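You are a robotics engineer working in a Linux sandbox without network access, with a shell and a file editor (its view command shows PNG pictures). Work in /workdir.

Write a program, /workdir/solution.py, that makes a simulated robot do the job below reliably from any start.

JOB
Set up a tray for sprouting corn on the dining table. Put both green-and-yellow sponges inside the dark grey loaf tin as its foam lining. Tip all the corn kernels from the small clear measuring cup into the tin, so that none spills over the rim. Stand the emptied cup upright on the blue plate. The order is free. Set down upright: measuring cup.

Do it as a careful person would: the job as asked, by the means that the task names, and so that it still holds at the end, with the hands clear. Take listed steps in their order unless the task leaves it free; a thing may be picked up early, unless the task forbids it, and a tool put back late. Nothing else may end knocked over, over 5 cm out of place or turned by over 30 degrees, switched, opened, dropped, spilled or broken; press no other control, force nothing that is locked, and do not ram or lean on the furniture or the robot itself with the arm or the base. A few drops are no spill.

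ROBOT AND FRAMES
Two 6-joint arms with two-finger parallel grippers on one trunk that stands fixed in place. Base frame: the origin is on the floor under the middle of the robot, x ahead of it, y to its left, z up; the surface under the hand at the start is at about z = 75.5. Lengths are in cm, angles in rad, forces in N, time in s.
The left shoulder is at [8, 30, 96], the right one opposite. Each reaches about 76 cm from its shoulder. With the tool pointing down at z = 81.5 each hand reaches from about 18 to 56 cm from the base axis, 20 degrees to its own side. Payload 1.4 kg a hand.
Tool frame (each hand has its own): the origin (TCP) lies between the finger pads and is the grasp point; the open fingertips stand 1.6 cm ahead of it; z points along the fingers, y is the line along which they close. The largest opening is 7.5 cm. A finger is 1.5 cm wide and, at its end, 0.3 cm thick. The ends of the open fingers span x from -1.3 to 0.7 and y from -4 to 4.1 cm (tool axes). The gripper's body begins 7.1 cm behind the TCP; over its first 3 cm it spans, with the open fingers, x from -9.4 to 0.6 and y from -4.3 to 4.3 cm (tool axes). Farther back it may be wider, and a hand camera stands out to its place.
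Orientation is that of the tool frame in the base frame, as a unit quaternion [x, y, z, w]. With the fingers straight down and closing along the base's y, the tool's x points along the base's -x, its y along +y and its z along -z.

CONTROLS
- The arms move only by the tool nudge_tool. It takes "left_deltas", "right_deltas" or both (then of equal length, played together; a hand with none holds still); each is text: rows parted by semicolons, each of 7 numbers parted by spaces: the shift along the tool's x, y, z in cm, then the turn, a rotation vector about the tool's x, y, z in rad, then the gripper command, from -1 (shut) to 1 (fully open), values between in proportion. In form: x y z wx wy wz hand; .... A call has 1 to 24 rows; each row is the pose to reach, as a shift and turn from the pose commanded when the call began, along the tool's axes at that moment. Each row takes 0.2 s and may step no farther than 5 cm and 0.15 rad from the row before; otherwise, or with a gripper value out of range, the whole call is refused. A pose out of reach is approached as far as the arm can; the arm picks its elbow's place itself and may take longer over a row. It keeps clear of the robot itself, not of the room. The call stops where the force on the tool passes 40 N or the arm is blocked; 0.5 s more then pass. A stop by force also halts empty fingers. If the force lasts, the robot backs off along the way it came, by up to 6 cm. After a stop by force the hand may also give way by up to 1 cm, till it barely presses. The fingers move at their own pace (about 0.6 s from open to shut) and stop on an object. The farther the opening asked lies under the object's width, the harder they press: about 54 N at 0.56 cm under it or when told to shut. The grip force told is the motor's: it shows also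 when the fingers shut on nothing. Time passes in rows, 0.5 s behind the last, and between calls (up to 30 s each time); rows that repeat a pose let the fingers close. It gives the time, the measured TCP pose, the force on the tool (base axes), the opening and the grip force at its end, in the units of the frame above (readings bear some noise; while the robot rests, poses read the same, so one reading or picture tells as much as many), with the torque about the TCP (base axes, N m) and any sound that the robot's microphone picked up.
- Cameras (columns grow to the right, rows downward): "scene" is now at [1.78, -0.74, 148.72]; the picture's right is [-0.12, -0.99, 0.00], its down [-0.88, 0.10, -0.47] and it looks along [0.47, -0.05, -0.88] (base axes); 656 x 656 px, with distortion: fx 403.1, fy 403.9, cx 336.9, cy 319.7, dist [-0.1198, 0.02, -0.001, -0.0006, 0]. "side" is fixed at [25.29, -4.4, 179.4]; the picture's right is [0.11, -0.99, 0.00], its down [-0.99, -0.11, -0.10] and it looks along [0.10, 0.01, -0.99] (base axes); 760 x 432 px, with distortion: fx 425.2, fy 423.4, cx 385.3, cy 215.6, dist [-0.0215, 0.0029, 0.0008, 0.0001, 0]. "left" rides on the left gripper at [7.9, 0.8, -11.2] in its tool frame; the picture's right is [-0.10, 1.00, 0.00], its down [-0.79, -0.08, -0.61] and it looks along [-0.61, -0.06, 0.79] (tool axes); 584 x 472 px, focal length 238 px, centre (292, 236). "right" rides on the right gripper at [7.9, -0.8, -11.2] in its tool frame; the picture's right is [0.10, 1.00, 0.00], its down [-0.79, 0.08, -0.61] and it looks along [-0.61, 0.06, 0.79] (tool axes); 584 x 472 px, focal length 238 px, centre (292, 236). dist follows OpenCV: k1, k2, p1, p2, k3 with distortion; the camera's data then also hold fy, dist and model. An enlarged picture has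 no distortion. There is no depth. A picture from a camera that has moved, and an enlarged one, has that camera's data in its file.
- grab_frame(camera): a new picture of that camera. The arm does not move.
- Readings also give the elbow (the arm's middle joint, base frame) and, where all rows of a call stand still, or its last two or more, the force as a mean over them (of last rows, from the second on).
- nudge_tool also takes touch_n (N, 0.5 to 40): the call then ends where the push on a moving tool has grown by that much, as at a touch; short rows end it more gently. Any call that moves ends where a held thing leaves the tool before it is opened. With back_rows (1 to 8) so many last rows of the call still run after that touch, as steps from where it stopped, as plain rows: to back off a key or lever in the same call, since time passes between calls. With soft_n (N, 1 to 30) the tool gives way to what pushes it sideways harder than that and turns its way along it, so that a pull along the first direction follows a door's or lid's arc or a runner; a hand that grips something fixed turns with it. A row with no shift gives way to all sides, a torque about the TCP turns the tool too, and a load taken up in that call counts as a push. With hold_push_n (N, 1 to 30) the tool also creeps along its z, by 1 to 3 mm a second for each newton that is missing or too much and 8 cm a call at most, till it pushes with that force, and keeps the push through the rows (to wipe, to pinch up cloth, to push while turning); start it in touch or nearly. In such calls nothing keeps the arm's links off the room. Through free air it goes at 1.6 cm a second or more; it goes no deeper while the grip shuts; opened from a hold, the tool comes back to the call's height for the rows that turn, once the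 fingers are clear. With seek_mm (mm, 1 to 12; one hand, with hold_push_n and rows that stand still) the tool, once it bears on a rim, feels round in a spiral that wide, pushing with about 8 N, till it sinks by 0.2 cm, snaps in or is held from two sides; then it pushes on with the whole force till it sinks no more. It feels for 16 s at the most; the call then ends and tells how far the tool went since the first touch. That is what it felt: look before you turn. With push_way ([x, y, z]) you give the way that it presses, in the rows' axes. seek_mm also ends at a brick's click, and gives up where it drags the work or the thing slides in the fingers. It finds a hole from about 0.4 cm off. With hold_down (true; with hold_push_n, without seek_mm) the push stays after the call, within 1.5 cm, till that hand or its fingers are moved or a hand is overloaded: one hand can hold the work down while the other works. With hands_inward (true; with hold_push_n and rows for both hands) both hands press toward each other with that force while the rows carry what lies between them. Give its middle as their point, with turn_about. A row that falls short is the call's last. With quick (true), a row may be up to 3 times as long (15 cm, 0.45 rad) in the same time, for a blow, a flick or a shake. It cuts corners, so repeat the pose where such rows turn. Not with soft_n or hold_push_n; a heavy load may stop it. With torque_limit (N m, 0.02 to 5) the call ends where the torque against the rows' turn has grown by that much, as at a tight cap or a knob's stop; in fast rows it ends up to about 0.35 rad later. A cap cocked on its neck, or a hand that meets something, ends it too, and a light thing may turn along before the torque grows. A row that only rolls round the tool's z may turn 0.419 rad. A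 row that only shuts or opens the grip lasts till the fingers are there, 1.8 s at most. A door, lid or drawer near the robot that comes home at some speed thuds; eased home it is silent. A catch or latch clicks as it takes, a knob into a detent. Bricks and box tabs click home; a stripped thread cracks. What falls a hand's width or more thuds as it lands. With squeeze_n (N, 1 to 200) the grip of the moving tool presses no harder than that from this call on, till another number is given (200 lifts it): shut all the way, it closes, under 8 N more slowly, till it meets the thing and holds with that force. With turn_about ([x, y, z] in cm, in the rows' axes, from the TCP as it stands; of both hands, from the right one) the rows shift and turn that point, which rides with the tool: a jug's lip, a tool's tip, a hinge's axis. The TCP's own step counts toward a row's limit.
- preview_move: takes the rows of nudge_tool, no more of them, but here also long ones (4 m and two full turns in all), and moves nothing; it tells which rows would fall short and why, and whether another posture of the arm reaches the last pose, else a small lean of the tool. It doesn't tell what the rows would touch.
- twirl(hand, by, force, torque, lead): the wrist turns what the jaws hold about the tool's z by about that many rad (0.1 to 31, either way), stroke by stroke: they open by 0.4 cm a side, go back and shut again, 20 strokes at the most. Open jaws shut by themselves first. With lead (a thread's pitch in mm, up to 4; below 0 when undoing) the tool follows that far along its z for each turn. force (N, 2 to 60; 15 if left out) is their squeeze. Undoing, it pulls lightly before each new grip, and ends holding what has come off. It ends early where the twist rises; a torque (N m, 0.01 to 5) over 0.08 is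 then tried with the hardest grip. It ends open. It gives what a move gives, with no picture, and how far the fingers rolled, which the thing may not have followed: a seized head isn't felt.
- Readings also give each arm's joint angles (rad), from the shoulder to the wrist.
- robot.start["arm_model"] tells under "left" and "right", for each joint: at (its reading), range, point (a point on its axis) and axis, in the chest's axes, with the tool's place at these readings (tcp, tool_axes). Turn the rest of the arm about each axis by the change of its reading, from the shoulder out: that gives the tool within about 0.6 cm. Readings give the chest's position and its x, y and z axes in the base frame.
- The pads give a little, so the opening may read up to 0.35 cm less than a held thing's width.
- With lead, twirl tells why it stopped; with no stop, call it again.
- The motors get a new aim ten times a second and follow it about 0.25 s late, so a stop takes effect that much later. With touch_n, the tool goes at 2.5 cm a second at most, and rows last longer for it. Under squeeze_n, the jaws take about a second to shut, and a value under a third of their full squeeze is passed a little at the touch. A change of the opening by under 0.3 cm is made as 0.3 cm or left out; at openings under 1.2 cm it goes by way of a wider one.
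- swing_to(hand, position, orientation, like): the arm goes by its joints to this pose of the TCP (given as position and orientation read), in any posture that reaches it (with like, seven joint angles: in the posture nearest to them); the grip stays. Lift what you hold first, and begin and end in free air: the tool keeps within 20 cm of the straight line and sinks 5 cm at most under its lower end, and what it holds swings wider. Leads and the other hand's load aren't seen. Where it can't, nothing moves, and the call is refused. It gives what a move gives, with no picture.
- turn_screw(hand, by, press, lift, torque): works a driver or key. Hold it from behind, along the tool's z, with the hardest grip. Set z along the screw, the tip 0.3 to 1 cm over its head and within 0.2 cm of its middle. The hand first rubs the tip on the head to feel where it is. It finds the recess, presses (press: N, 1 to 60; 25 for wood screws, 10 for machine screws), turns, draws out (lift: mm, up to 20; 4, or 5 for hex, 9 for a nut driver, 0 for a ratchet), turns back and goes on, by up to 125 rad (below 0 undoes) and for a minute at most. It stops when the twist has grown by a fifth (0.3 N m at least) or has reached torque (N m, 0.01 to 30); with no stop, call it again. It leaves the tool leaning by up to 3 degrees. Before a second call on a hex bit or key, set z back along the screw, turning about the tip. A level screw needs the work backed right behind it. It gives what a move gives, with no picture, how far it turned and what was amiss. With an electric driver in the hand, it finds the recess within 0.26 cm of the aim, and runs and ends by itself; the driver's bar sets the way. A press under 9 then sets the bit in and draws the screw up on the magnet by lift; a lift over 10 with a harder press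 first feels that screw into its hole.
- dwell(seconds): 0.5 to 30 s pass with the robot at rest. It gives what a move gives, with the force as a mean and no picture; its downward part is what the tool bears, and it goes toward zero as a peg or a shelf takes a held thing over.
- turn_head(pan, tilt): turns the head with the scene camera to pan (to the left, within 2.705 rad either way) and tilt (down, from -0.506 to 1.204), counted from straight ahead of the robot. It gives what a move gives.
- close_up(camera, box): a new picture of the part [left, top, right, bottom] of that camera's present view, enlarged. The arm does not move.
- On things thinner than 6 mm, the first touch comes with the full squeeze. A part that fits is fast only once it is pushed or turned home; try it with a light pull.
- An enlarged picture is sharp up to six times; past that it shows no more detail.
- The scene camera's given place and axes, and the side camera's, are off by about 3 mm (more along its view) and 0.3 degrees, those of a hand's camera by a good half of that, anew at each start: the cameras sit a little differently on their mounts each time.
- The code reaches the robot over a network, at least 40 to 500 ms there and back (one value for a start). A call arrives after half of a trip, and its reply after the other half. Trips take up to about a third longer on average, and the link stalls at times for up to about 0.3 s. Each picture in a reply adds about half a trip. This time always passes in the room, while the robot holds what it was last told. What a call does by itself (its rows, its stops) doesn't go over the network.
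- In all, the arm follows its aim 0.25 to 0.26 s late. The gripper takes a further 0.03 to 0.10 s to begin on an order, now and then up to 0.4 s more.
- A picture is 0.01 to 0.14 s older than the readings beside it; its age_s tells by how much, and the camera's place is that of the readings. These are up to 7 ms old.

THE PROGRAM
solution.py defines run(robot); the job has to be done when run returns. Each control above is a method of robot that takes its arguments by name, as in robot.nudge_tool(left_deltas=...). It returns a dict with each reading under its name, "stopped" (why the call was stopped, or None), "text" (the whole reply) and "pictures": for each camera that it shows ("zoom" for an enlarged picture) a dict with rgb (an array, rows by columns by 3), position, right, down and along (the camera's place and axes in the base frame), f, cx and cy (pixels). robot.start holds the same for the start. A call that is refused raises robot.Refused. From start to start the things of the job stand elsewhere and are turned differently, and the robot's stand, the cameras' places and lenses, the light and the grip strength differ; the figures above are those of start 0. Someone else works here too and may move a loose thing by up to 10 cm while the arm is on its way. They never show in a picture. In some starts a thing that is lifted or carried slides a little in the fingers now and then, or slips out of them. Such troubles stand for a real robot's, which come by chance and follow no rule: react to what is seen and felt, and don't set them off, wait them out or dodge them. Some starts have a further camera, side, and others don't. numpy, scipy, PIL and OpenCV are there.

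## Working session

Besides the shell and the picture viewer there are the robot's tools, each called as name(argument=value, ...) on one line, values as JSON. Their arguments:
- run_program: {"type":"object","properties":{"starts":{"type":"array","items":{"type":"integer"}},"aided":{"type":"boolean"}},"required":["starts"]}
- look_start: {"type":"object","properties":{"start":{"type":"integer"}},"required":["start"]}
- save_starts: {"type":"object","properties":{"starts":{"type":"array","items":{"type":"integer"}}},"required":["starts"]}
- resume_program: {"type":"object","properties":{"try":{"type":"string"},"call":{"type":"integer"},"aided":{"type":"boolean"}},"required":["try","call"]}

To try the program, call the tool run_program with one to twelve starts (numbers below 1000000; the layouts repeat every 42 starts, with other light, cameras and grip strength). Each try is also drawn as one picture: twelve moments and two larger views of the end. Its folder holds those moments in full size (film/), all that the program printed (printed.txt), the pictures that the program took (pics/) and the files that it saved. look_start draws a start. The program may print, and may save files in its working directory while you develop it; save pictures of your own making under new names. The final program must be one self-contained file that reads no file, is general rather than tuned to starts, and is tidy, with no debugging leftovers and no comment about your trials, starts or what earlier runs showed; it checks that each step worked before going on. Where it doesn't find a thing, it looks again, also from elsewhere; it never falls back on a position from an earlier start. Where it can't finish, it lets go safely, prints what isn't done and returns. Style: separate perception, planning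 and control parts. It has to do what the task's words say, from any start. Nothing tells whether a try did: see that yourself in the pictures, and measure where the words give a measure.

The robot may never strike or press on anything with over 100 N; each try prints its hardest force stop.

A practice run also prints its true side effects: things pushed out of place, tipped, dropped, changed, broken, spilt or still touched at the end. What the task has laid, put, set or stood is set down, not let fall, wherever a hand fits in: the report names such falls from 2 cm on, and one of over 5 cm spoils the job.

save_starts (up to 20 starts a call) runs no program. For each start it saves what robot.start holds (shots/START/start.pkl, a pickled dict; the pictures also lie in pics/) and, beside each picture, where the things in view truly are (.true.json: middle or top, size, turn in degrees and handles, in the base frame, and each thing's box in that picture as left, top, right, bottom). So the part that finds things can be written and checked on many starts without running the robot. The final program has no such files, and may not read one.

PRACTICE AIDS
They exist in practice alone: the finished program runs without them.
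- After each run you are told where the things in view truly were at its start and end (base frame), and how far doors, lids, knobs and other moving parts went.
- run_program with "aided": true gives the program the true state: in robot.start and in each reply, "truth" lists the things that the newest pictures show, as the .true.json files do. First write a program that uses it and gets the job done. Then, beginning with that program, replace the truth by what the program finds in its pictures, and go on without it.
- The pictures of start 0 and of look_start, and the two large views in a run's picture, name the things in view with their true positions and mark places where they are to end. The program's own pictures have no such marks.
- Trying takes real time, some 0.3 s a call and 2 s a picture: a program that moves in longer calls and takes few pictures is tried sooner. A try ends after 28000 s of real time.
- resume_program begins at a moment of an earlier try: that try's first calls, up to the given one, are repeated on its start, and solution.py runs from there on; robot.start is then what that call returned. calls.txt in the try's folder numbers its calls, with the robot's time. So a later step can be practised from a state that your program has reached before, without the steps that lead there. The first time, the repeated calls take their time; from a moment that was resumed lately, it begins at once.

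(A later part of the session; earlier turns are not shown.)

View /tmp/a.png

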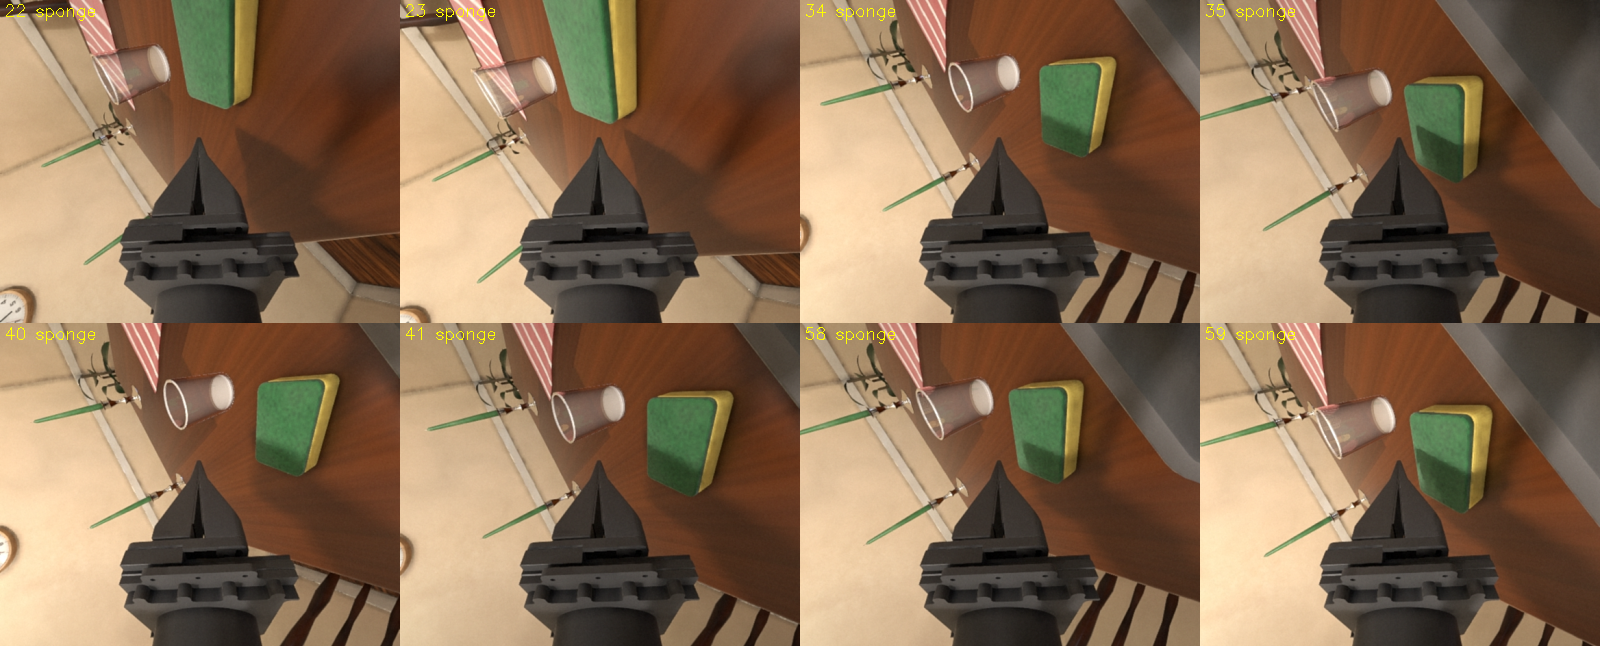

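```bash
cd /workdir/dev; wc -l s*.py d_*.py; cat s0_head.py s1_geom.py
```

```text
    16 s0_head.py
   313 s1_geom.py
   182 s2_old.py
   550 s2_see.py
   464 s3_plan.py
   141 s4_ctl.py
   291 s5_job.py
     6 sv.py
    86 d_aid.py
    14 d_collect.py
    60 d_drag.py
    38 d_push.py
     6 d_rel.py
  2167 total
"""Line the loaf tin with both sponges, tip the corn into it and stand the cup on the plate.

Parts: geometry (things, arm, clearances), perception (pictures to poses),
planning (poses to hand paths), control (hand paths to robot calls) and the job itself.
Lengths are in cm, angles in rad, all in the base frame unless a name says otherwise.
"""
import heapq
import itertools
from contextlib import suppress
from dataclasses import dataclass, field, replace

import cv2
import numpy as np
from scipy import ndimage
from scipy.spatial.transform import Rotation, Slerp

# ======================================================================================
# Geometry
# ======================================================================================

TABLE = 75.5
SPONGE = np.array([4.75, 3.25, 1.6])      # half sizes
TIN_RIM = np.array([12.55, 6.55])         # half sizes: outside of the rim, mouth, floor
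TIN_MOUTH = np.array([11.8, 5.8])
TIN_BED = np.array([10.7, 4.8])
TIN_HEIGHT, TIN_FLOOR = 7.0, 0.5
CUP_HEIGHT, CUP_MOUTH, CUP_FOOT = 7.5, 2.6, 2.0
PLATE_RADIUS, PLATE_HEIGHT, PLATE_WELL, PLATE_FLOOR = 9.5, 2.2, 5.0, 0.6
STAND_HEIGHT = 2.8                        # of a serving stand
BOARD = (np.array([4.0, 0.0, 87.8]), np.array([11.5, 41.5, 1.7]))   # the robot's shoulder board
OPENING = 7.5
FINGERTIP = np.array([-0.2, 0.0, 1.6])    # in the tool frame, jaws shut
HAND_CAMERA = np.array([8.1, 0.0, -11.2])

X, Y, Z = 0, 1, 2
UP = np.array([0.0, 0.0, 1.0])
deg = np.radians


def unit(v):
    v = np.asarray(v, float)
    return v / np.maximum(np.linalg.norm(v, axis=-1, keepdims=True), 1e-9)


def wrap(angle, period=2 * np.pi):
    return (angle + period / 2) % period - period / 2


def heading(angle):
    angle = np.asarray(angle, float)
    return np.stack([np.cos(angle), np.sin(angle), np.zeros_like(angle)], -1)


def rot(axis, angle):
    """Rotation matrices about the X, Y or Z axis."""
    angle = np.asarray(angle, float)
    i, j = (axis + 1) % 3, (axis + 2) % 3
    m = np.zeros(angle.shape + (3, 3))
    m[..., axis, axis] = 1.0
    m[..., i, i] = m[..., j, j] = np.cos(angle)
    m[..., j, i] = np.sin(angle)
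    m[..., i, j] = -np.sin(angle)
    return m


def apply(matrix, vector):
    return np.einsum("...ij,...j->...i", matrix, vector)


def inverse(matrix):
    return np.swapaxes(matrix, -1, -2)


def tool_axes(azimuth, pitch, lean=0.0):
    """Tool orientation: down, pitched toward `azimuth` (camera trailing), leant about that way."""
    return rot(Z, azimuth) @ rot(X, lean) @ rot(Y, np.pi - np.asarray(pitch, float))


def grid(*values):
    """All combinations of the given values, as one flat array for each."""
    return [a.ravel() for a in np.meshgrid(*values, indexing="ij")]


def box_distance(local, half):
    d = np.abs(local) - half
    return np.linalg.norm(np.maximum(d, 0), axis=-1) + np.minimum(d.max(-1), 0)


@dataclass
class Pose:
    """A frame, or a stack of frames: origin and axes (as columns)."""
    at: np.ndarray
    axes: np.ndarray = field(default_factory=lambda: np.eye(3))

    @staticmethod
    def flat(x, y, z, yaw=0.0):
        return Pose(np.stack(np.broadcast_arrays(x, y, z), -1).astype(float), rot(Z, yaw))

    @staticmethod
    def stack(poses, axis=0):
        return Pose(np.stack([p.at for p in poses], axis), np.stack([p.axes for p in poses], axis))

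    @staticmethod
    def chain(parts):
        """One stack of the poses in a list of poses and stacks."""
        return Pose(np.concatenate([p.at.reshape(-1, 3) for p in parts]),
                    np.concatenate([p.axes.reshape(-1, 3, 3) for p in parts]))

    @property
    def yaw(self):
        return np.arctan2(self.axes[..., 1, 0], self.axes[..., 0, 0])

    def __getitem__(self, index):
        return Pose(self.at[index], self.axes[index])

    def __len__(self):
        return len(self.at)

    def __bool__(self):
        return True

    def __matmul__(self, other):
        return Pose(self.at + apply(self.axes, other.at), self.axes @ other.axes)

    def inv(self):
        return Pose(-apply(inverse(self.axes), self.at), inverse(self.axes))

    def moved(self, shift):
        at = self.at + shift
        return Pose(at, np.broadcast_to(self.axes, at.shape + (3,)))

    def outer(self, points):
        """Points (M, 3) of this frame in the outer frame: (..., M, 3)."""
        return self.at[..., None, :] + points @ inverse(self.axes)

    def inner(self, points):
        return (points - self.at) @ self.axes


def levelled(pose, z=None):
    return Pose.flat(pose.at[0], pose.at[1], pose.at[2] if z is None else z, pose.yaw)


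def lies_flat(sponge):
    return abs(sponge.axes[2, 2]) > 0.9


def half_height(axes):
    """How high a sponge's middle is above its lowest corner."""
    return np.abs(axes[..., 2, :]) @ SPONGE


def hand_hull(opening):
    """Spheres (x, y, z, radius) in the tool frame that cover fingers, gripper and camera."""
    outline = ([(0.45, z) for z in (1.45, 0.5, -0.5, -1.5, -2.5, -3.5, -4.6, -5.8)]
               + [(-0.9, 1.45), (-2.4, 0.1), (-3.9, -1.3), (-5.4, -2.5), (-7.3, -3.7), (-9.2, -5.9)]
               + [(x, -4.6) for x in (-1.0, -2.6, -4.2, -5.9, -7.6, -9.2)])
    hull = [(x, side * (opening / 2 + 0.15 + 0.37 * min(1.45 - z, 6.1)), z, 0.15)
            for x, z in outline for side in (-1, 1)]
    hull += [(x, y, -7.0, 1.0) for x in (-0.4, -8.4) for y in (-3.4, -1.7, 0.0, 1.7, 3.4)]
    hull += [(-4.4, y, -7.0, 1.0) for y in (-3.4, 3.4)]
    hull += [(-4.4, 0.0, z, 3.1) for z in (-9.0, -12.5, -16.5)]
    hull += [(x, 0.0, -11.1, 0.9) for x in (0.0, 1.6, 3.2, 4.8, 6.4)] + [(*HAND_CAMERA, 1.9)]
    hull = np.array(hull)
    hull[:, 3] += 0.03 * np.maximum(np.linalg.norm(hull[:, :3], axis=1) - 5.0, 0.0)
    return hull


def sponge_hull():
    x, y, z = grid([-1, 0, 1], [-1, 1], [-1, 1])
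    return np.c_[np.stack([x, y, z], -1) * (SPONGE - 0.6), np.full(len(x), 0.6)]


def cup_hull():
    """Spheres in the cup's frame, whose origin is the middle of its foot."""
    angle, height = grid(np.arange(8) * np.pi / 4, [0.3, 2.6, 4.9, CUP_HEIGHT - 0.3])
    radius = CUP_FOOT + (CUP_MOUTH - CUP_FOOT) * height / CUP_HEIGHT - 0.3
    return np.c_[heading(angle) * radius[:, None] + height[:, None] * UP, np.full(len(angle), 0.4)]


def carried(hull, held):
    """The hull of a held thing in the tool frame."""
    return np.c_[held.outer(hull[:, :3]), hull[:, 3]]


class Chain:
    """Closed-form kinematics of one arm: base yaw, three pitch joints, wrist yaw and roll."""
    OFFSET, UPPER, FORE, WRIST = 2.0, 26.4, (-6.0, 24.5), 7.4
    TCP = np.array([4.4, 0.0, 16.63])

    def __init__(self, side, model, chest):
        self.sign = -1.0 if side == "left" else 1.0
        self.root = np.array([model["point"][0][0], model["point"][0][1], 0.0]) + chest
        self.limits = np.array(model["range"], float)

    def joints(self, tool):
        """Joint angles (elbow up) and the room left: rad to a limit, or a fifth of the cm to full stretch."""
        w = tool.at - tool.axes @ self.TCP - self.root
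        yaw = np.arctan2(w[..., 1], w[..., 0])
        local = rot(Z, -yaw) @ tool.axes
        pitch = np.arctan2(local[..., 0, 2], local[..., 2, 2]) % (2 * np.pi)
        swing = -np.arcsin(np.clip(local[..., 1, 2], -1, 1))
        roll = np.arctan2(local[..., 1, 0], local[..., 1, 1])
        r = np.hypot(w[..., 0], w[..., 1]) - self.OFFSET - self.WRIST * np.sin(pitch)
        z = w[..., 2] - self.WRIST * np.cos(pitch)
        fore, crook = np.hypot(*self.FORE), np.arctan2(*self.FORE)
        span = np.hypot(r, z)
        bend = np.arccos(np.clip((span ** 2 - self.UPPER ** 2 - fore ** 2) / (2 * self.UPPER * fore), -1, 1))
        shoulder = np.arctan2(r, z) - np.arctan2(fore * np.sin(bend), self.UPPER + fore * np.cos(bend))
        elbow = bend - crook
        q = np.stack([self.sign * yaw, shoulder, 0 * yaw, elbow, wrap(pitch - shoulder - elbow),
                      np.pi / 2 + self.sign * swing, self.sign * roll], -1)
        room = np.delete(np.minimum(q - self.limits[:, 0], self.limits[:, 1] - q), 2, -1).min(-1)
        room = np.minimum(room, 1.3 - np.abs(swing))
        return q, np.minimum(room, (self.UPPER + fore - span) / 5.0)

    def _links(self, q):
        base = rot(Z, self.sign * q[..., 0])
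        pitches = np.cumsum(q[..., [1, 3, 4]], -1)
        upper, fore, wrist = (base @ rot(Y, pitches[..., k]) for k in range(3))
        elbow = self.root + base @ [self.OFFSET, 0, 0] + upper @ [0, 0, self.UPPER]
        return elbow, Pose(elbow + fore @ [self.FORE[0], 0, self.FORE[1]], wrist)

    def tool(self, q):
        q = np.asarray(q, float)
        _, wrist = self._links(q)
        axes = wrist.axes @ rot(X, self.sign * (q[..., 5] - np.pi / 2)) @ rot(Z, self.sign * q[..., 6])
        return Pose(wrist.at + wrist.axes @ [0, 0, self.WRIST] + axes @ self.TCP, axes)

    def arm_hull(self, q):
        """Centres and radii of spheres on the forearm, the wrist and its motor."""
        elbow, wrist = self._links(q)
        motor = wrist.outer(np.array([[0, 0, 0], [-3.5, 0, self.WRIST], [-7.0, 0, self.WRIST]]))
        fore = np.stack([wrist.at + share * (elbow - wrist.at) for share in (0.3, 0.6)], -2)
        return np.concatenate([motor, fore], -2), np.array([4.8, 3.6, 3.8, 4.0, 4.0])

    def body(self, q, opening):
        """Centres and radii of spheres that cover the whole arm, as a camera sees it."""
        elbow, wrist = self._links(q)
        links = np.concatenate([np.linspace(self.root, elbow, 8), np.linspace(elbow, wrist.at, 8), self.arm_hull(q)[0]])
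        hand = hand_hull(opening)
        return np.r_[links, self.tool(q).outer(hand[:, :3])], np.r_[np.full(len(links), 5.0), hand[:, 3] + 1.2]


class Field:
    """Values on a regular grid in the base frame, read at the nearest cell."""

    def __init__(self, values, corner, cell=1.0):
        self.values, self.corner, self.cell = values, np.asarray(corner, float), cell

    def __call__(self, points):
        index = np.rint((points[..., :self.values.ndim] - self.corner) / self.cell).astype(int)
        return self.values[tuple(np.moveaxis(np.clip(index, 0, np.array(self.values.shape) - 1), -1, 0))]


@dataclass
class World:
    """What is on the table. Tin, plate and cup have their origin on the table, a sponge in its middle."""
    tin: Pose = None
    plate: Pose = None
    cup: Pose = None
    sponges: tuple = ()
    corn: bool = True         # whether corn shows in the cup
    clutter: Field = None     # distance to everything else that stands on the table
    top: Field = None         # distance inward from the table's edge

    def missing(self):
        named = {"the tin": self.tin, "the plate": self.plate, "the cup": self.cup}
        return [name for name, pose in named.items() if pose is None] + ["a sponge"] * (2 - len(self.sponges))

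    def without(self, sponge):
        return replace(self, sponges=tuple(s for s in self.sponges if s is not sponge))

    def with_tin(self, tin):
        """The world after the tin has been moved, with what is in it."""
        shift = tin @ self.tin.inv()
        return replace(self, tin=tin, sponges=tuple(shift @ s if self.in_tin(s) else s for s in self.sponges))

    def in_tin(self, sponge):
        middle = self.tin.inner(sponge.at)
        return bool((np.abs(middle[:2]) < TIN_MOUTH).all())

    def on_plate(self, thing):
        return bool(np.linalg.norm((thing.at - self.plate.at)[:2]) < PLATE_WELL)

    def tin_distance(self, points):
        local = self.tin.inner(points)
        height = local[..., 2]
        share = np.clip(height / TIN_HEIGHT, 0, 1)[..., None]
        out = box_distance(local[..., :2], TIN_BED + (TIN_MOUTH - TIN_BED) * share - 0.8) - 0.8
        wall = box_distance(np.stack([out - 0.38, height], -1), [0.38, TIN_HEIGHT])
        return np.where(out < 0, np.minimum(wall, height - TIN_FLOOR), wall)

    def plate_distance(self, points):
        radius = np.linalg.norm(points[..., :2] - self.plate.at[:2], axis=-1)
        top = np.interp(radius, [PLATE_WELL, PLATE_WELL + 1.5, PLATE_RADIUS], [PLATE_FLOOR, 1.7, PLATE_HEIGHT])
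        return box_distance(np.stack([radius, points[..., 2] - TABLE - top + 9], -1), [PLATE_RADIUS, 9])

    def things_distance(self, points):
        """Signed distance of points to the things on the table."""
        found = [np.full(points.shape[:-1], 50.0)]
        if self.tin is not None:
            found.append(self.tin_distance(points))
        if self.plate is not None:
            found.append(self.plate_distance(points))
        if self.cup is not None:
            local = self.cup.inner(points)
            radial = np.stack([np.hypot(local[..., 0], local[..., 1]), local[..., 2] - CUP_HEIGHT / 2], -1)
            found.append(box_distance(radial, [CUP_MOUTH + 0.4, CUP_HEIGHT / 2 + 0.4]))
        found += [box_distance(s.inner(points), SPONGE) for s in self.sponges]
        if self.clutter is not None:
            found.append(self.clutter(points))
        return np.minimum.reduce(found)

    def sponge_gap(self, sponges):
        """Clearance from the things of a further sponge at each of the given poses."""
        hull = sponge_hull()
        return (self.things_distance(sponges.outer(hull[:, :3])) - hull[:, 3]).min(-1)

    def gap(self, centres, radii):
        """Least clearance of each set of spheres (..., M, 3) from table, things and board."""
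        gaps = centres[..., 2] - radii - TABLE
        low = gaps < 17.0
        points = centres[low]
        distance = np.minimum(self.things_distance(points), box_distance(points - BOARD[0], BOARD[1]) - 1.0)
        gaps[low] = np.minimum(gaps[low], distance - np.broadcast_to(radii, gaps.shape)[low])
        return gaps.min(-1)
```

```bash
cd /workdir/dev; cat s2_see.py
```

```text
# ======================================================================================
# Perception
# ======================================================================================

def rounded_outline(half, radius, z):
    """Points round a level rectangle with rounded corners."""
    points = []
    for k, corner in enumerate(((1, 1), (-1, 1), (-1, -1), (1, -1))):
        centre = np.r_[np.multiply(corner, np.subtract(half[:2], radius)), z]
        points.append(centre + radius * heading((k + np.linspace(0, 1, 5)) * np.pi / 2))
    sides = [np.linspace(arc[-1], after[0], 12)[1:-1] for arc, after in zip(points, points[1:] + points[:1])]
    return np.concatenate(points + sides)


def circle(radius, z):
    return radius * heading(np.arange(40) * np.pi / 20) + z * UP


def solid(*outlines):
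    return np.concatenate(outlines)


def block(xs, ys, zs):
    return np.stack(grid(xs, ys, zs), -1).astype(float)


def grown(mask, cells):
    """A mask grown by so many cells, or shrunk where that is below zero."""
    disc = cv2.getStructuringElement(cv2.MORPH_ELLIPSE, (2 * abs(cells) + 1,) * 2)
    return (cv2.dilate if cells > 0 else cv2.erode)(mask.astype(np.uint8), disc).astype(bool)


def patches(mask, least):
    """The connected parts of a mask that have at least so many cells."""
    labels, count = ndimage.label(mask)
    return [labels == k for k in range(1, count + 1) if (labels == k).sum() >= least]


def filled(mask):
    """The convex hull of a mask."""
    hull = np.zeros(mask.shape, np.uint8)
    if mask.any():
        cv2.fillConvexPoly(hull, cv2.convexHull(np.argwhere(mask)[:, ::-1].astype(np.int32)), 1)
    return hull.astype(bool)


SPONGE_PAD = solid(rounded_outline(SPONGE - 0.05, 0.8, 1.1), rounded_outline(SPONGE - 0.15, 0.8, SPONGE[2]))
SPONGE_FOAM = solid(rounded_outline(SPONGE - 0.05, 0.8, 1.1), rounded_outline(SPONGE, 0.8, 0.9),
                    rounded_outline(SPONGE, 0.8, -1.3), rounded_outline(SPONGE - 0.25, 0.8, -SPONGE[2]))
SPONGE_BODY = solid(SPONGE_PAD, SPONGE_FOAM)
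TIN_OPENING = rounded_outline(TIN_MOUTH, 1.3, TIN_HEIGHT)
TIN_BODY = solid(rounded_outline(TIN_RIM - 0.1, 2.0, TIN_HEIGHT - 0.1), rounded_outline(TIN_RIM - 0.05, 2.0, TIN_HEIGHT - 0.45),
                 rounded_outline(TIN_BED + 0.1, 1.4, 0.1))
CUP_BODY = solid(circle(CUP_MOUTH - 0.1, CUP_HEIGHT), circle(CUP_FOOT, 0.0))
PLATE_BODY = solid(circle(PLATE_RADIUS, PLATE_HEIGHT - 0.1), circle(PLATE_RADIUS - 0.1, PLATE_HEIGHT - 0.4),
                   circle(PLATE_WELL + 0.7, 0.0))

# A thing's look: convex solids in its own frame, each with the colour cue that steps up at its outline.
SPONGE_LOOKS = [((SPONGE_PAD, "green"), (SPONGE_BODY, "foam")),
                ((SPONGE_FOAM * [1, 1, -1], "yellow"), (SPONGE_BODY * [1, 1, -1], "foam"))]
TIN_LOOK = ((TIN_BODY, "grey"),)
CUP_LOOK = ((CUP_BODY, "grey"),)
NEAR_CUP_LOOK = ((CUP_BODY, "any"),)
HELD_CUP_LOOK = NEAR_CUP_LOOK + ((circle(CUP_MOUTH - 0.1, CUP_HEIGHT), "any"), (circle(CUP_FOOT - 0.15, 0.3), "any"))
PLATE_LOOK = ((PLATE_BODY, "cool"),)

# How a sponge may rest, and how much better than the flat stance each has to fit.
SPONGE_TILTS = [(np.eye(3), 0.0), (rot(X, np.pi / 2), 0.04), (rot(Y, np.pi / 2), 0.04),
                (rot(Y, deg(25)), 0.1), (rot(Y, deg(50)), 0.1), (rot(X, deg(35)), 0.1)]

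SCATTER = np.random.default_rng(0).normal(size=(2000, 6)) * [1.3, 1.3, 0.8, 0.5, 0.5, 1.0]
PLAN = np.stack(np.meshgrid(np.arange(10.0, 111.0), np.arange(-85.0, 86.0), [TABLE], indexing="ij"), -1)[:, :, 0]


class View:
    """A picture without lens distortion and colour cast, with its camera's place and its colour cues."""

    def __init__(self, picture, gains=(1.0, 1.0, 1.0)):
        self.frame = Pose(np.asarray(picture["position"], float),
                          np.stack([picture["right"], picture["down"], picture["along"]], 1).astype(float))
        self.focal = np.array([picture["f"], picture.get("fy") or picture["f"]], float)
        self.centre = np.array([picture["cx"], picture["cy"]], float) - 0.5
        rgb = np.asarray(picture["rgb"], np.uint8)
        if picture.get("dist") is not None:
            lens = np.array([[self.focal[0], 0, self.centre[0]], [0, self.focal[1], self.centre[1]], [0, 0, 1]])
            rgb = cv2.undistort(rgb, lens, np.asarray(picture["dist"], float))
        self.rgb = (cv2.GaussianBlur(rgb.astype(np.float32), (0, 0), 0.8) + 3.0) * np.float32(gains)
        self.shape = rgb.shape[:2]
        self.hidden = np.zeros(self.shape, bool)
        r, g, b = np.moveaxis(np.log(self.rgb), -1, 0)
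        self.light, self.red, self.blue, self.foam = (r + g + b) / 3, r - g, b - r, 2 * g - r - b
        green, foam = np.clip((g - np.maximum(r, b) + 0.05) / 0.3, 0, 1), np.clip((self.foam - 0.05) / 0.45, 0, 1)
        self.cues = {"green": green, "foam": foam, "yellow": np.minimum(foam, 1.0 - green),
                     "cool": self.blue / 0.6,
                     "grey": -np.abs(self.blue - 0.1) / 0.5,
                     "any": np.stack([self.light / 0.6, self.blue / 0.5, self.foam / 0.5], -1)}

    def gains_for(self, grey_points):
        """Colour gains that make the given points grey."""
        colours = self.sample(self.rgb, grey_points[self.sees(grey_points)])
        return 1.0 / np.median(colours / colours.mean(-1, keepdims=True), 0) if len(colours) else np.ones(3)

    def hide_gripper(self, tool, opening):
        """Mark the pixels of a hand camera that its own hand covers."""
        parts = [block([-9.4, 0.7], [-4.8, 4.8], [-8.6, -5.8]), block([-4.4, -1.4], [-3.0, 3.0], [-12.0, -8.0])]
        for side in (-1, 1):
            parts.append(solid(block([-1.0, 0.6], side * (opening / 2 + np.array([0.0, 0.3])), [1.7]),
                               block([-9.4, 0.6], side * (opening / 2 + np.array([0.2, 2.7])), [-7.0, -4.5])))
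        self.hidden |= grown(np.logical_or.reduce([self.silhouette(tool.outer(part)) for part in parts]), 3)

    def hide_spheres(self, centres, radii):
        mask = np.zeros(self.shape, np.uint8)
        for pixel, depth, radius in zip(self.project(centres), self.depth(centres), radii):
            if depth > 2 * radius:
                cv2.circle(mask, tuple(int(u) for u in pixel), int(radius * self.focal[0] / depth), 1, -1)
        self.hidden |= mask.astype(bool)

    def project(self, points):
        local = self.frame.inner(points)
        return local[..., :2] / np.maximum(local[..., 2:], 0.5) * self.focal + self.centre

    def depth(self, points):
        return self.frame.inner(points)[..., 2]

    def sees(self, points):
        pixels = self.project(points)
        return ((pixels >= 0) & (pixels <= np.array(self.shape[::-1]) - 1)).all(-1) & (self.depth(points) > 1.0)

    @staticmethod
    def at_pixels(image, pixels, outside=np.nan):
        flat = pixels.reshape(-1, 2).astype(np.float32)
        padded = np.resize(flat, (len(flat) // 512 + 1, 512, 2))
        values = cv2.remap(image.astype(np.float32, copy=False), padded, None, cv2.INTER_LINEAR,
                           borderMode=cv2.BORDER_CONSTANT, borderValue=(outside,) * 3)
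        return values.reshape((-1,) + image.shape[2:])[:len(flat)].reshape(pixels.shape[:-1] + image.shape[2:])

    def sample(self, image, points):
        return self.at_pixels(image, self.project(points), 0.0)

    def lifted(self, pose, height):
        """A pose moved toward the camera, so that it lies higher but shows in the same place."""
        ray = self.frame.at - pose.at
        return pose.moved(height * ray / ray[2])

    def from_above(self, mask, height):
        """The cells of the table's plan whose point at this height lies in a mask."""
        return self.sample(mask & ~self.hidden, PLAN + height * UP) > 0.5

    def silhouette(self, points):
        mask = np.zeros(self.shape, np.uint8)
        points = points[self.depth(points) > 0.5]
        if len(points):
            cv2.fillConvexPoly(mask, cv2.convexHull((self.project(points) * 8).astype(np.int32)), 1, shift=3)
        return mask.astype(bool)

    def outline(self, pose, model, count=80):
        """Points of a convex model along its outline in the picture, and their outward pixel normals."""
        model = model[self.depth(pose.outer(model)) > 1.0]
        if len(model) < 3:
            return np.zeros((0, 3)), np.zeros((0, 2))
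        pixels = self.project(pose.outer(model))
        ring = cv2.convexHull(pixels.astype(np.float32), returnPoints=False)[:, 0]
        ring = np.r_[ring, ring[0]]
        run = np.r_[0, np.cumsum(np.linalg.norm(np.diff(model[ring], axis=0), axis=1))]
        stops = (np.arange(count) + 0.5) / count * run[-1]
        points = np.stack([np.interp(stops, run, values) for values in model[ring].T], -1)
        edges = np.diff(pixels[ring], axis=0)[np.searchsorted(run, stops) - 1]
        return points, unit(edges[:, ::-1] * [1, -1])


@dataclass
class Fit:
    pose: Pose
    support: float = 0.0      # the share of the outline in sight that the picture bears out
    in_sight: float = 0.0     # the share of the outline that is in sight

    @property
    def quality(self):
        return self.support * np.sqrt(self.in_sight)


class Fitter:
    """Fits a thing's outlines to a view. Its six values are a shift and a turn about the origin of `frame`."""

    def __init__(self, view, look, hidden=False):
        self.view = view
        shown = np.where(view.hidden | hidden, np.nan, 1.0).astype(np.float32)[..., None]
        self.parts = [(model, shown * np.atleast_3d(view.cues[cue])) for model, cue in look]

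    def step(self, cue, pixels, offsets):
        """How much a cue rises from outside to inside; of several channels, how much they change."""
        change = self.view.at_pixels(cue, pixels - offsets) - self.view.at_pixels(cue, pixels + offsets)
        return change[..., 0] if change.shape[-1] == 1 else np.tanh(1.3 * np.linalg.norm(change, axis=-1))

    def contrast(self, poses, around, width):
        """How well each pose's outlines, taken as they are at the pose `around`, part inside from outside."""
        total = np.zeros(len(poses))
        for model, cue in self.parts:
            points, normals = self.view.outline(around, model, 40)
            offsets = normals * (width * self.view.focal[0] / self.view.depth(around.outer(points)))[:, None]
            steps = self.step(cue, self.view.project(poses.outer(points)), offsets)
            total += np.nan_to_num(np.clip(steps, -0.5, 1.0), nan=0.3).sum(-1)
        return total / (40 * len(self.parts))

    def edges(self, pose, reach):
        """Outline points in sight, their normals, the edge pixels found within `reach` cm, and the edges' strength."""
        found = []
        for model, cue in self.parts:
            points, normals = self.view.outline(pose, model)
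            pixels = self.view.project(pose.outer(points))
            spans = np.maximum(reach * self.view.focal[0] / self.view.depth(pose.outer(points)), 2.5)
            shares = np.linspace(-1, 1, 25)
            probes = pixels[:, None] + (spans[:, None] * shares)[..., None] * normals[:, None]
            steps = sum(self.step(cue, probes, offset * normals[:, None]) for offset in (1.0, 2.5)) / 2
            best = (np.nan_to_num(steps) * (1 - 0.3 * shares ** 2)).argmax(1)
            rows = np.flatnonzero(np.isfinite(steps[:, 8:17]).all(1))
            found.append((points[rows], normals[rows], probes[rows, best[rows]], np.nan_to_num(steps[rows, best[rows]])))
        return [np.concatenate(values) for values in zip(*found)]

    def refine(self, place, values):
        """From the given values on, draw the outlines onto the edges near them. `place` turns values into poses."""
        for reach in (0.7, 0.45, 0.3, 0.3):
            points, normals, pixels, strength = self.edges(place(values), reach)
            if len(points) < 6:
                return Fit(place(values)), values
            noise = np.hypot(1.0, 0.07 * self.view.focal[0] / self.view.depth(place(values).outer(points)))
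            for _ in range(3):
                poses = place(values + 0.01 * np.r_[np.zeros((1, 6)), np.eye(6)])
                misses = ((self.view.project(poses.outer(points)) - pixels) * normals).sum(-1) / noise
                slopes = (misses[1:] - misses[0]) / 0.01
                weights = 0.15 * np.clip(strength / 0.4, 0, 1) ** 2 / (1 + (misses[0] * 0.2 / reach) ** 2) ** 2
                values = values - np.linalg.solve((slopes * weights) @ slopes.T + np.eye(6), slopes @ (weights * misses[0]) + values)
        support = ((strength > 0.2) & (np.abs(misses[0]) < 1.5)).mean()
        return Fit(place(values), support, len(points) / (80 * len(self.parts))), values

    def fit(self, guess, spread, frame=None, starts=1):
        """The best pose near a guess; `spread` tells how far each of the six values is likely to be off."""
        frame = Pose(guess.at) if frame is None else frame

        def place(values):
            change = values * spread
            return frame @ Pose(change[..., :3], Rotation.from_rotvec(change[..., 3:]).as_matrix()) @ frame.inv() @ guess

        def scores(tried, around, width):
            return self.contrast(place(tried), place(around), width) - 0.008 * (tried ** 2).sum(1)

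        scatter = SCATTER * (np.asarray(spread) > 0)
        coarse, fits = scores(scatter, np.zeros(6), 0.7), []
        for _ in range(starts):
            values = scatter[coarse.argmax()]
            coarse[np.linalg.norm(scatter - values, axis=1) < 1.3] = -np.inf
            nearby = values + 0.3 * scatter[:500]
            fits.append(self.refine(place, nearby[scores(nearby, values, 0.3).argmax()]))
        fits.append(self.refine(place, np.zeros(6)))
        return max(fits, key=lambda item: item[0].support * item[0].in_sight ** 0.25 - 0.01 * item[1] @ item[1])[0]

    def search(self, cells, stances, spread=(0.6, 0.6, 0, 0, 0, 0.1), frame=None):
        """Fits to each patch of plan cells, best first. `stances` are the thing's poses over a cell."""
        fits = []
        for patch in patches(cells, 4):
            spots = PLAN[patch]
            scores = np.array([self.contrast(stance.moved(spots), stance.moved(spots.mean(0)), 0.9) for stance in stances])
            k, spot = np.unravel_index(scores.argmax(), scores.shape)
            if scores[k, spot] > 0.35:
                fits.append(self.fit(stances[k].moved(spots[spot]), spread, frame))
        return sorted(fits, key=lambda fit: -fit.quality)


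def turned(yaws, height=0.0, tilt=np.eye(3)):
    return [Pose(height * UP, rot(Z, yaw) @ tilt) for yaw in yaws]


def best_fit(fits, least):
    return max((fit for fit in fits if fit.quality > least), key=lambda fit: fit.quality, default=None)


def core(cells):
    """The middle part of the wide patches among plan cells, whatever lies within them."""
    return grown(ndimage.binary_fill_holes(cells), -3)


def find_plate(view):
    cells = core(view.from_above(view.blue > 0.25, PLATE_HEIGHT))
    fit = best_fit(Fitter(view, PLATE_LOOK).search(cells, turned([0.0])), 0.6)
    return fit and fit.pose


def find_tin(view):
    cells = core(view.from_above((view.blue > -0.5) & (view.blue < 0.35) | (view.foam > 0.5), TIN_HEIGHT - 1.0))
    fit = best_fit(Fitter(view, TIN_LOOK).search(cells, turned(np.arange(24) * np.pi / 24)), 0.68)
    return fit and fit.pose


def tin_walls(view, tin):
    """Pixels where the tin's rim or outside may hide a sponge."""
    walls = view.silhouette(tin.outer(TIN_BODY)) & ~grown(view.silhouette(tin.outer(TIN_OPENING)), -1)
    return walls & (view.foam < 0.3)


def foam_cells(view, height, hidden=False):
    return grown(view.from_above((view.foam > 0.5) & (view.red < 0.4) & ~np.asarray(hidden), height), 2)


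def find_sponge(view, tin, region, hidden):
    """The pose of the sponge that shows best over a region of the plan, or None. Its z axis faces the camera."""
    fitters, found = [Fitter(view, look, hidden) for look in SPONGE_LOOKS], [(0.4, None)]
    for tilt, toll in SPONGE_TILTS:
        height = half_height(tilt)
        cells = foam_cells(view, height, hidden) & region
        if found[-1][0] > 0.85 - toll or not cells.any():
            break
        stances = turned(np.arange(24 if toll else 12) * np.pi / 12, height, tilt)
        stances = [s for s in stances if s.moved(PLAN[cells].mean(0)).inner(view.frame.at)[2] > -5.0]
        for fitter in fitters:
            for fit in fitter.search(cells, stances):
                inside = tin is not None and World(tin).in_tin(fit.pose)
                if inside or np.abs(tilt[2]).max() < 1.0 - 1e-6:
                    floor = TIN_FLOOR if inside else 0.0
                    fit = fitter.fit(view.lifted(fit.pose, floor), [0.5, 0.5, 0.3, 0.12, 0.12, 0.1])
                found.append((fit.quality - toll, fit.pose))
        found.sort(key=lambda item: item[0])
    return found[-1][1]


def find_sponges(view, tin, region, known=()):
    """The known sponges and those that show over a region of the plan, two at most."""
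    hidden = np.zeros(view.shape, bool) if tin is None else tin_walls(view, tin)
    while len(known) < 2:
        for sponge in known:
            hidden |= grown(view.silhouette(sponge.outer(SPONGE_BODY)), 1)
        sponge = find_sponge(view, tin, region, hidden)
        if sponge is None or any(np.linalg.norm(sponge.at - other.at) < 3.0 for other in known):
            break
        known += (sponge,)
    return known


def cup_candidates(view, tin, plate):
    """Poses of things that look like the upright cup, on the table or on the plate, best first."""
    hidden = np.zeros(view.shape, bool) if tin is None else view.silhouette(tin.outer(TIN_BODY))
    cells = view.from_above((view.cues["grey"] > -1.2) & (view.foam < 0.45) & ~grown(hidden, 2), CUP_HEIGHT / 2)
    fits = Fitter(view, CUP_LOOK).search(grown(grown(cells, -1), 1), turned([0.0]))
    cups = [fit.pose for fit in fits if fit.quality > 0.55]
    return [view.lifted(cup, PLATE_FLOOR) if plate is not None and World(plate=plate).on_plate(cup) else cup for cup in cups]


def corn_area(view, cup):
    """How many square cm of corn show in the cup on the blue plate."""
    inside = view.silhouette(cup.outer(solid(circle(CUP_FOOT, 0.2), circle(CUP_FOOT, 2.5))))
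    return (inside & (view.blue < -0.15)).sum() * (view.depth(cup.at) / view.focal[0]) ** 2


def find_top(view, things):
    """The plan cells of the table's top: all that lies between the things and the smooth wood round them."""
    slope = np.hypot(*np.gradient(cv2.GaussianBlur(view.light, (0, 0), 1.2)))
    rough, light = view.sample(cv2.blur(slope, (5, 5)), PLAN), view.sample(view.light, PLAN)
    near = grown(things, 8) & ~grown(things, 3)
    wood = view.from_above(view.blue < -0.5, 0.0) & (np.abs(light - np.median(light[near])) < 0.5)
    wood &= rough < 2.5 * np.quantile(rough[near], 0.3)
    parts = [patch for patch in patches(grown(wood, -1), 30) if (patch & near).any() or patch.sum() > 250]
    return filled(np.logical_or.reduce([things] + [grown(patch, 2) for patch in parts]))


def find_clutter(view, known, top):
    """How high other things stand on each plan cell: a pale wooden stand, and what is narrow and not brown."""
    plain = np.median(view.sample(view.light, PLAN[top]))
    wood = (view.light > plain + 0.7) & (view.foam > 0.0) & (view.blue < -0.3) & (view.red < 0.4) & ~known
    heights = np.zeros(top.shape)
    stands = patches(grown(grown(view.from_above(wood, STAND_HEIGHT) & grown(top, -3), -3), 3), 200)
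    if stands:
        centre, radius = cv2.minEnclosingCircle(PLAN[max(stands, key=np.sum)][:, :2].astype(np.float32))
        heights[np.linalg.norm(PLAN[..., :2] - centre, axis=-1) < radius] = STAND_HEIGHT
    cloth = grown(grown((view.red > 0.6) & (view.light > plain + 0.6), -1), 6)
    unknown = known | cloth | view.hidden | ~view.silhouette(PLAN[grown(top, -3) & ~grown(top, -5)])
    width = int(9.0 * view.focal[0] / np.median(view.depth(PLAN[top])))
    odd = cv2.morphologyEx(np.where(unknown, 2.0, view.blue), cv2.MORPH_TOPHAT, np.ones((width, width))) > 0.25
    odd &= (view.blue > -0.75) & (view.foam < 0.08)
    if heights.any():
        stand = view.silhouette(PLAN[grown(heights > 0, -1)] + STAND_HEIGHT * UP)
        odd |= stand & ((view.light < plain + 0.5) | (view.blue > np.median(view.blue[stand]) + 0.25))
    odd = np.logical_or.reduce([odd & ~unknown] + [filled(patch) for patch in patches(grown(grown(odd & ~unknown, -1), 3), 80)])
    levels = heights[..., None] + np.arange(0.5, 10.0)
    tall = np.cumprod(view.sample(odd, PLAN[:, :, None] + levels[..., None] * UP) > 0.5, -1).sum(-1)
    return np.minimum(heights + np.where(tall > 3, tall, 0), 10.0)


def map_table(view, world):
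    """The world with its fields of the table's top and of the clutter on it."""
    bodies = [(world.tin, TIN_BODY), (world.plate, PLATE_BODY), (world.cup, CUP_BODY)] + [(s, SPONGE_BODY) for s in world.sponges]
    known = grown(np.logical_or.reduce([view.silhouette(pose.outer(body)) for pose, body in bodies if pose is not None]), 3)
    top = find_top(view, world.things_distance(PLAN + UP) < 1.0)
    solids = find_clutter(view, known, top)[..., None] > np.arange(20.0)
    solids[0, 0, 0] = True
    return replace(world, top=Field(ndimage.distance_transform_edt(top), PLAN[0, 0, :2]),
                   clutter=Field(ndimage.distance_transform_edt(~solids) - 0.3, PLAN[0, 0]))


@dataclass
class Sighting:
    """A thing as a hand camera shows it. The hand is not quite where it is read, so the thing seems shifted and tilted."""
    known: Pose
    seen: Pose
    tool: Pose

    @property
    def tilt(self):
        return Rotation.from_rotvec(np.cross(UP, self.seen.axes @ self.known.axes.T @ UP)).as_matrix()

    @property
    def upright(self):
        """The thing's pose without the seeming tilt."""
        return Pose(self.tool.at + (self.seen.at - self.tool.at) @ self.tilt, self.tilt.T @ self.seen.axes)

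    @property
    def moved(self):
        turn = Rotation.from_matrix(self.upright.axes @ self.known.axes.T).magnitude()
        return np.linalg.norm((self.upright.at - self.known.at)[:2]) > 4.0 or turn > deg(18)

    def seen_from(self, tool):
        """How the thing is to seem once the hand has gone on to another pose."""
        return Pose(tool.at + self.tilt @ (self.upright.at - tool.at), self.seen.axes)

    def corrected(self, tools):
        """The readings at which the hand truly has the poses that were planned for the known thing."""
        goals = self.upright @ self.known.inv() @ tools
        return Pose(goals.at, self.tilt @ goals.axes)


class Eyes:
    """Takes the pictures: surveys with the head camera, and looks from close by with the hand cameras."""
    HAND_ERROR = np.array([1.4, 1.4, 0.8, 0.05, 0.05, 0.1])
    ROUND = np.array([1, 1, 1, 1, 1, 0])
    SPONGE_SLIP = np.array([0.7, 0.0, 0.5, 0.0, 0.1, 0.0])
    CUP_SLIP = np.array([0.6, 0.15, 0.6, 0.03, 0.1, 0.03])

    def __init__(self, robot, arms):
        self.robot, self.arms = robot, arms
        self.head = robot.start["head pan, tilt"]
        greys = {"scene": block(np.arange(4, 14), np.arange(-18, 19, 2), [BOARD[0][2] + BOARD[1][2]])}
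        greys.update({arm.side: arm.tool.outer(block([0.5], np.arange(-2, 2.1, 0.25), np.arange(-8.4, -6.7, 0.2))) for arm in arms})
        self.gains = {camera: View(self.grab(camera)).gains_for(points) for camera, points in greys.items()}

    def grab(self, camera):
        return self.robot.grab_frame(camera=camera)["pictures"][camera]

    def head_view(self, picture=None):
        view = View(picture or self.grab("scene"), self.gains["scene"])
        view.hidden |= view.silhouette(block(*np.stack([BOARD[0] - BOARD[1], BOARD[0] + BOARD[1]], -1)))
        for arm in self.arms:
            view.hide_spheres(*arm.chain.body(arm.q, arm.opening))
        return view

    def close_view(self, view, point, size=210):
        corner = np.clip(view.project(point) - size / 2, 0, np.array(view.shape[::-1]) - size).astype(int)
        reply = self.robot.close_up(camera="scene", box=[*corner.tolist(), *(corner + size).tolist()])
        return self.head_view(reply["pictures"]["zoom"])

    def hand_view(self, arm):
        view = View(self.grab(arm.side), self.gains[arm.side])
        view.hide_gripper(arm.tool, arm.opening)
        return view

    # ---- from afar ----

    def add_missing(self, world, view):
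        """The world with the things that it lacks and a head view shows."""
        tin, plate, cup, corn = world.tin or find_tin(view), world.plate or find_plate(view), world.cup, world.corn
        for candidate in cup_candidates(view, tin, plate)[:3] if cup is None else ():
            close = self.close_view(view, candidate.at + CUP_HEIGHT / 2 * UP)
            fit = Fitter(close, CUP_LOOK).fit(candidate, [0.3, 0.3, 0, 0, 0, 0])
            if fit.quality > (0.5 if plate and World(plate=plate).on_plate(fit.pose) else 0.72):
                cup, corn = fit.pose, corn_area(close, fit.pose) > 0.1
                break
        sponges = world.sponges
        for cells in sorted(patches(foam_cells(view, SPONGE[2]), 25), key=np.sum, reverse=True)[:3]:
            if len(sponges) < 2:
                sponges = find_sponges(self.close_view(view, PLAN[cells].mean(0) + 2.0 * UP, 150), tin, grown(cells, 2), sponges)
        return replace(world, tin=tin, plate=plate, cup=cup, corn=corn, sponges=sponges)

    def survey(self):
        """All things on the table. Where some are not found, the head looks from other angles too."""
        view = self.head_view()
        world = self.add_missing(World(), view)
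        pan, tilt = self.head
        if world.missing():
            for turn, nod in ((0.4, -0.3), (-0.4, -0.3)):
                if world.missing():
                    self.robot.turn_head(pan=pan + turn, tilt=tilt + nod)
                    world = self.add_missing(world, self.head_view())
            self.robot.turn_head(pan=pan, tilt=tilt)
        return map_table(view, world) if world.tin is not None else world

    def sponges_round(self, arm, world):
        """The known sponges and those in a hand camera's sight, placed by their position relative to the tin."""
        view = self.hand_view(arm)
        fit = Fitter(view, TIN_LOOK).fit(world.tin, self.HAND_ERROR, Pose(arm.tool.at))
        if fit.support < 0.5:
            return world.sponges
        view.frame = world.tin @ fit.pose.inv() @ view.frame
        return find_sponges(view, world.tin, world.top(PLAN) > 0, world.sponges)

    # ---- from close by ----

    def sight(self, arm, looks, known, last, spread):
        """A sighting of a thing near where it is known or was last seen to be, or None."""
        view = self.hand_view(arm)
        guess, spread = (known, spread) if last is None else (last.seen_from(arm.tool), 0.45 * spread)
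        fit = best_fit([Fitter(view, look).fit(guess, spread, Pose(arm.tool.at), 5) for look in looks], 0.3)
        return Sighting(known, fit.pose, arm.tool) if fit and fit.support > 0.55 else None

    def sponge(self, arm, known, last=None):
        facing = [1, 1, np.sign(known.inner(arm.tool.outer(HAND_CAMERA[None])[0])[2])]
        looks = [[(model * facing, cue) for model, cue in look] for look in SPONGE_LOOKS]
        return self.sight(arm, looks, known, last, self.HAND_ERROR)

    def cup(self, arm, known, last=None):
        return self.sight(arm, [NEAR_CUP_LOOK], known, last, self.HAND_ERROR * self.ROUND)

    def past_load(self, arm, load, look, known, last, turns, spread):
        """A sighting of a large thing past the points of what the hand holds, also where it has been moved; or None."""
        view = self.hand_view(arm)
        fitter, frame = Fitter(view, look, grown(view.silhouette(arm.tool.outer(load)), 8)), Pose(arm.tool.at)
        near = fitter.fit(known, spread, frame, 5) if last is None else fitter.fit(last.seen_from(arm.tool), 0.45 * spread, frame, 5)
        cells = np.linalg.norm(PLAN - known.at, axis=-1) < 13.0
        far = [fit for fit in fitter.search(cells, turned(known.yaw + np.asarray(turns)), spread, frame) if fit.support > near.support + 0.1]
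        fit = best_fit(far or [near], 0.25)
        return Sighting(known, fit.pose, arm.tool) if fit and fit.support > 0.5 else None

    def tin(self, arm, load, known, last=None):
        return self.past_load(arm, load, TIN_LOOK, known, last, deg(np.arange(-42, 43, 6)), self.HAND_ERROR)

    def plate(self, arm, load, known, last=None):
        return self.past_load(arm, load, PLATE_LOOK, known, last, [0.0], self.HAND_ERROR * self.ROUND)

    def held_sponge(self, arm, held):
        """The pose in the hand of a held sponge, or None. Only the strip between the fingers keeps its shape."""
        view = self.hand_view(arm)
        aside = ~view.silhouette((arm.tool @ held).outer(block([-7, 8], [-1.3, 1.3], [-4, 3])))
        fits = [Fitter(view, look, aside).fit(arm.tool @ held, self.SPONGE_SLIP, arm.tool, 3) for look in SPONGE_LOOKS]
        fit = best_fit(fits, 0.2)
        return fit and arm.tool.inv() @ fit.pose

    def sponge_in_hand(self, arm, held):
        view = self.hand_view(arm)
        return view.cues["foam"][view.silhouette((arm.tool @ held).outer(SPONGE_BODY)) & ~view.hidden].mean() > 0.7

    def held_cup(self, arm, held):
        """The pose in the hand of the held cup, or None."""
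        fit = best_fit([Fitter(self.hand_view(arm), HELD_CUP_LOOK).fit(arm.tool @ held, self.CUP_SLIP, arm.tool, 8)], 0.4)
        return fit and arm.tool.inv() @ fit.pose
```

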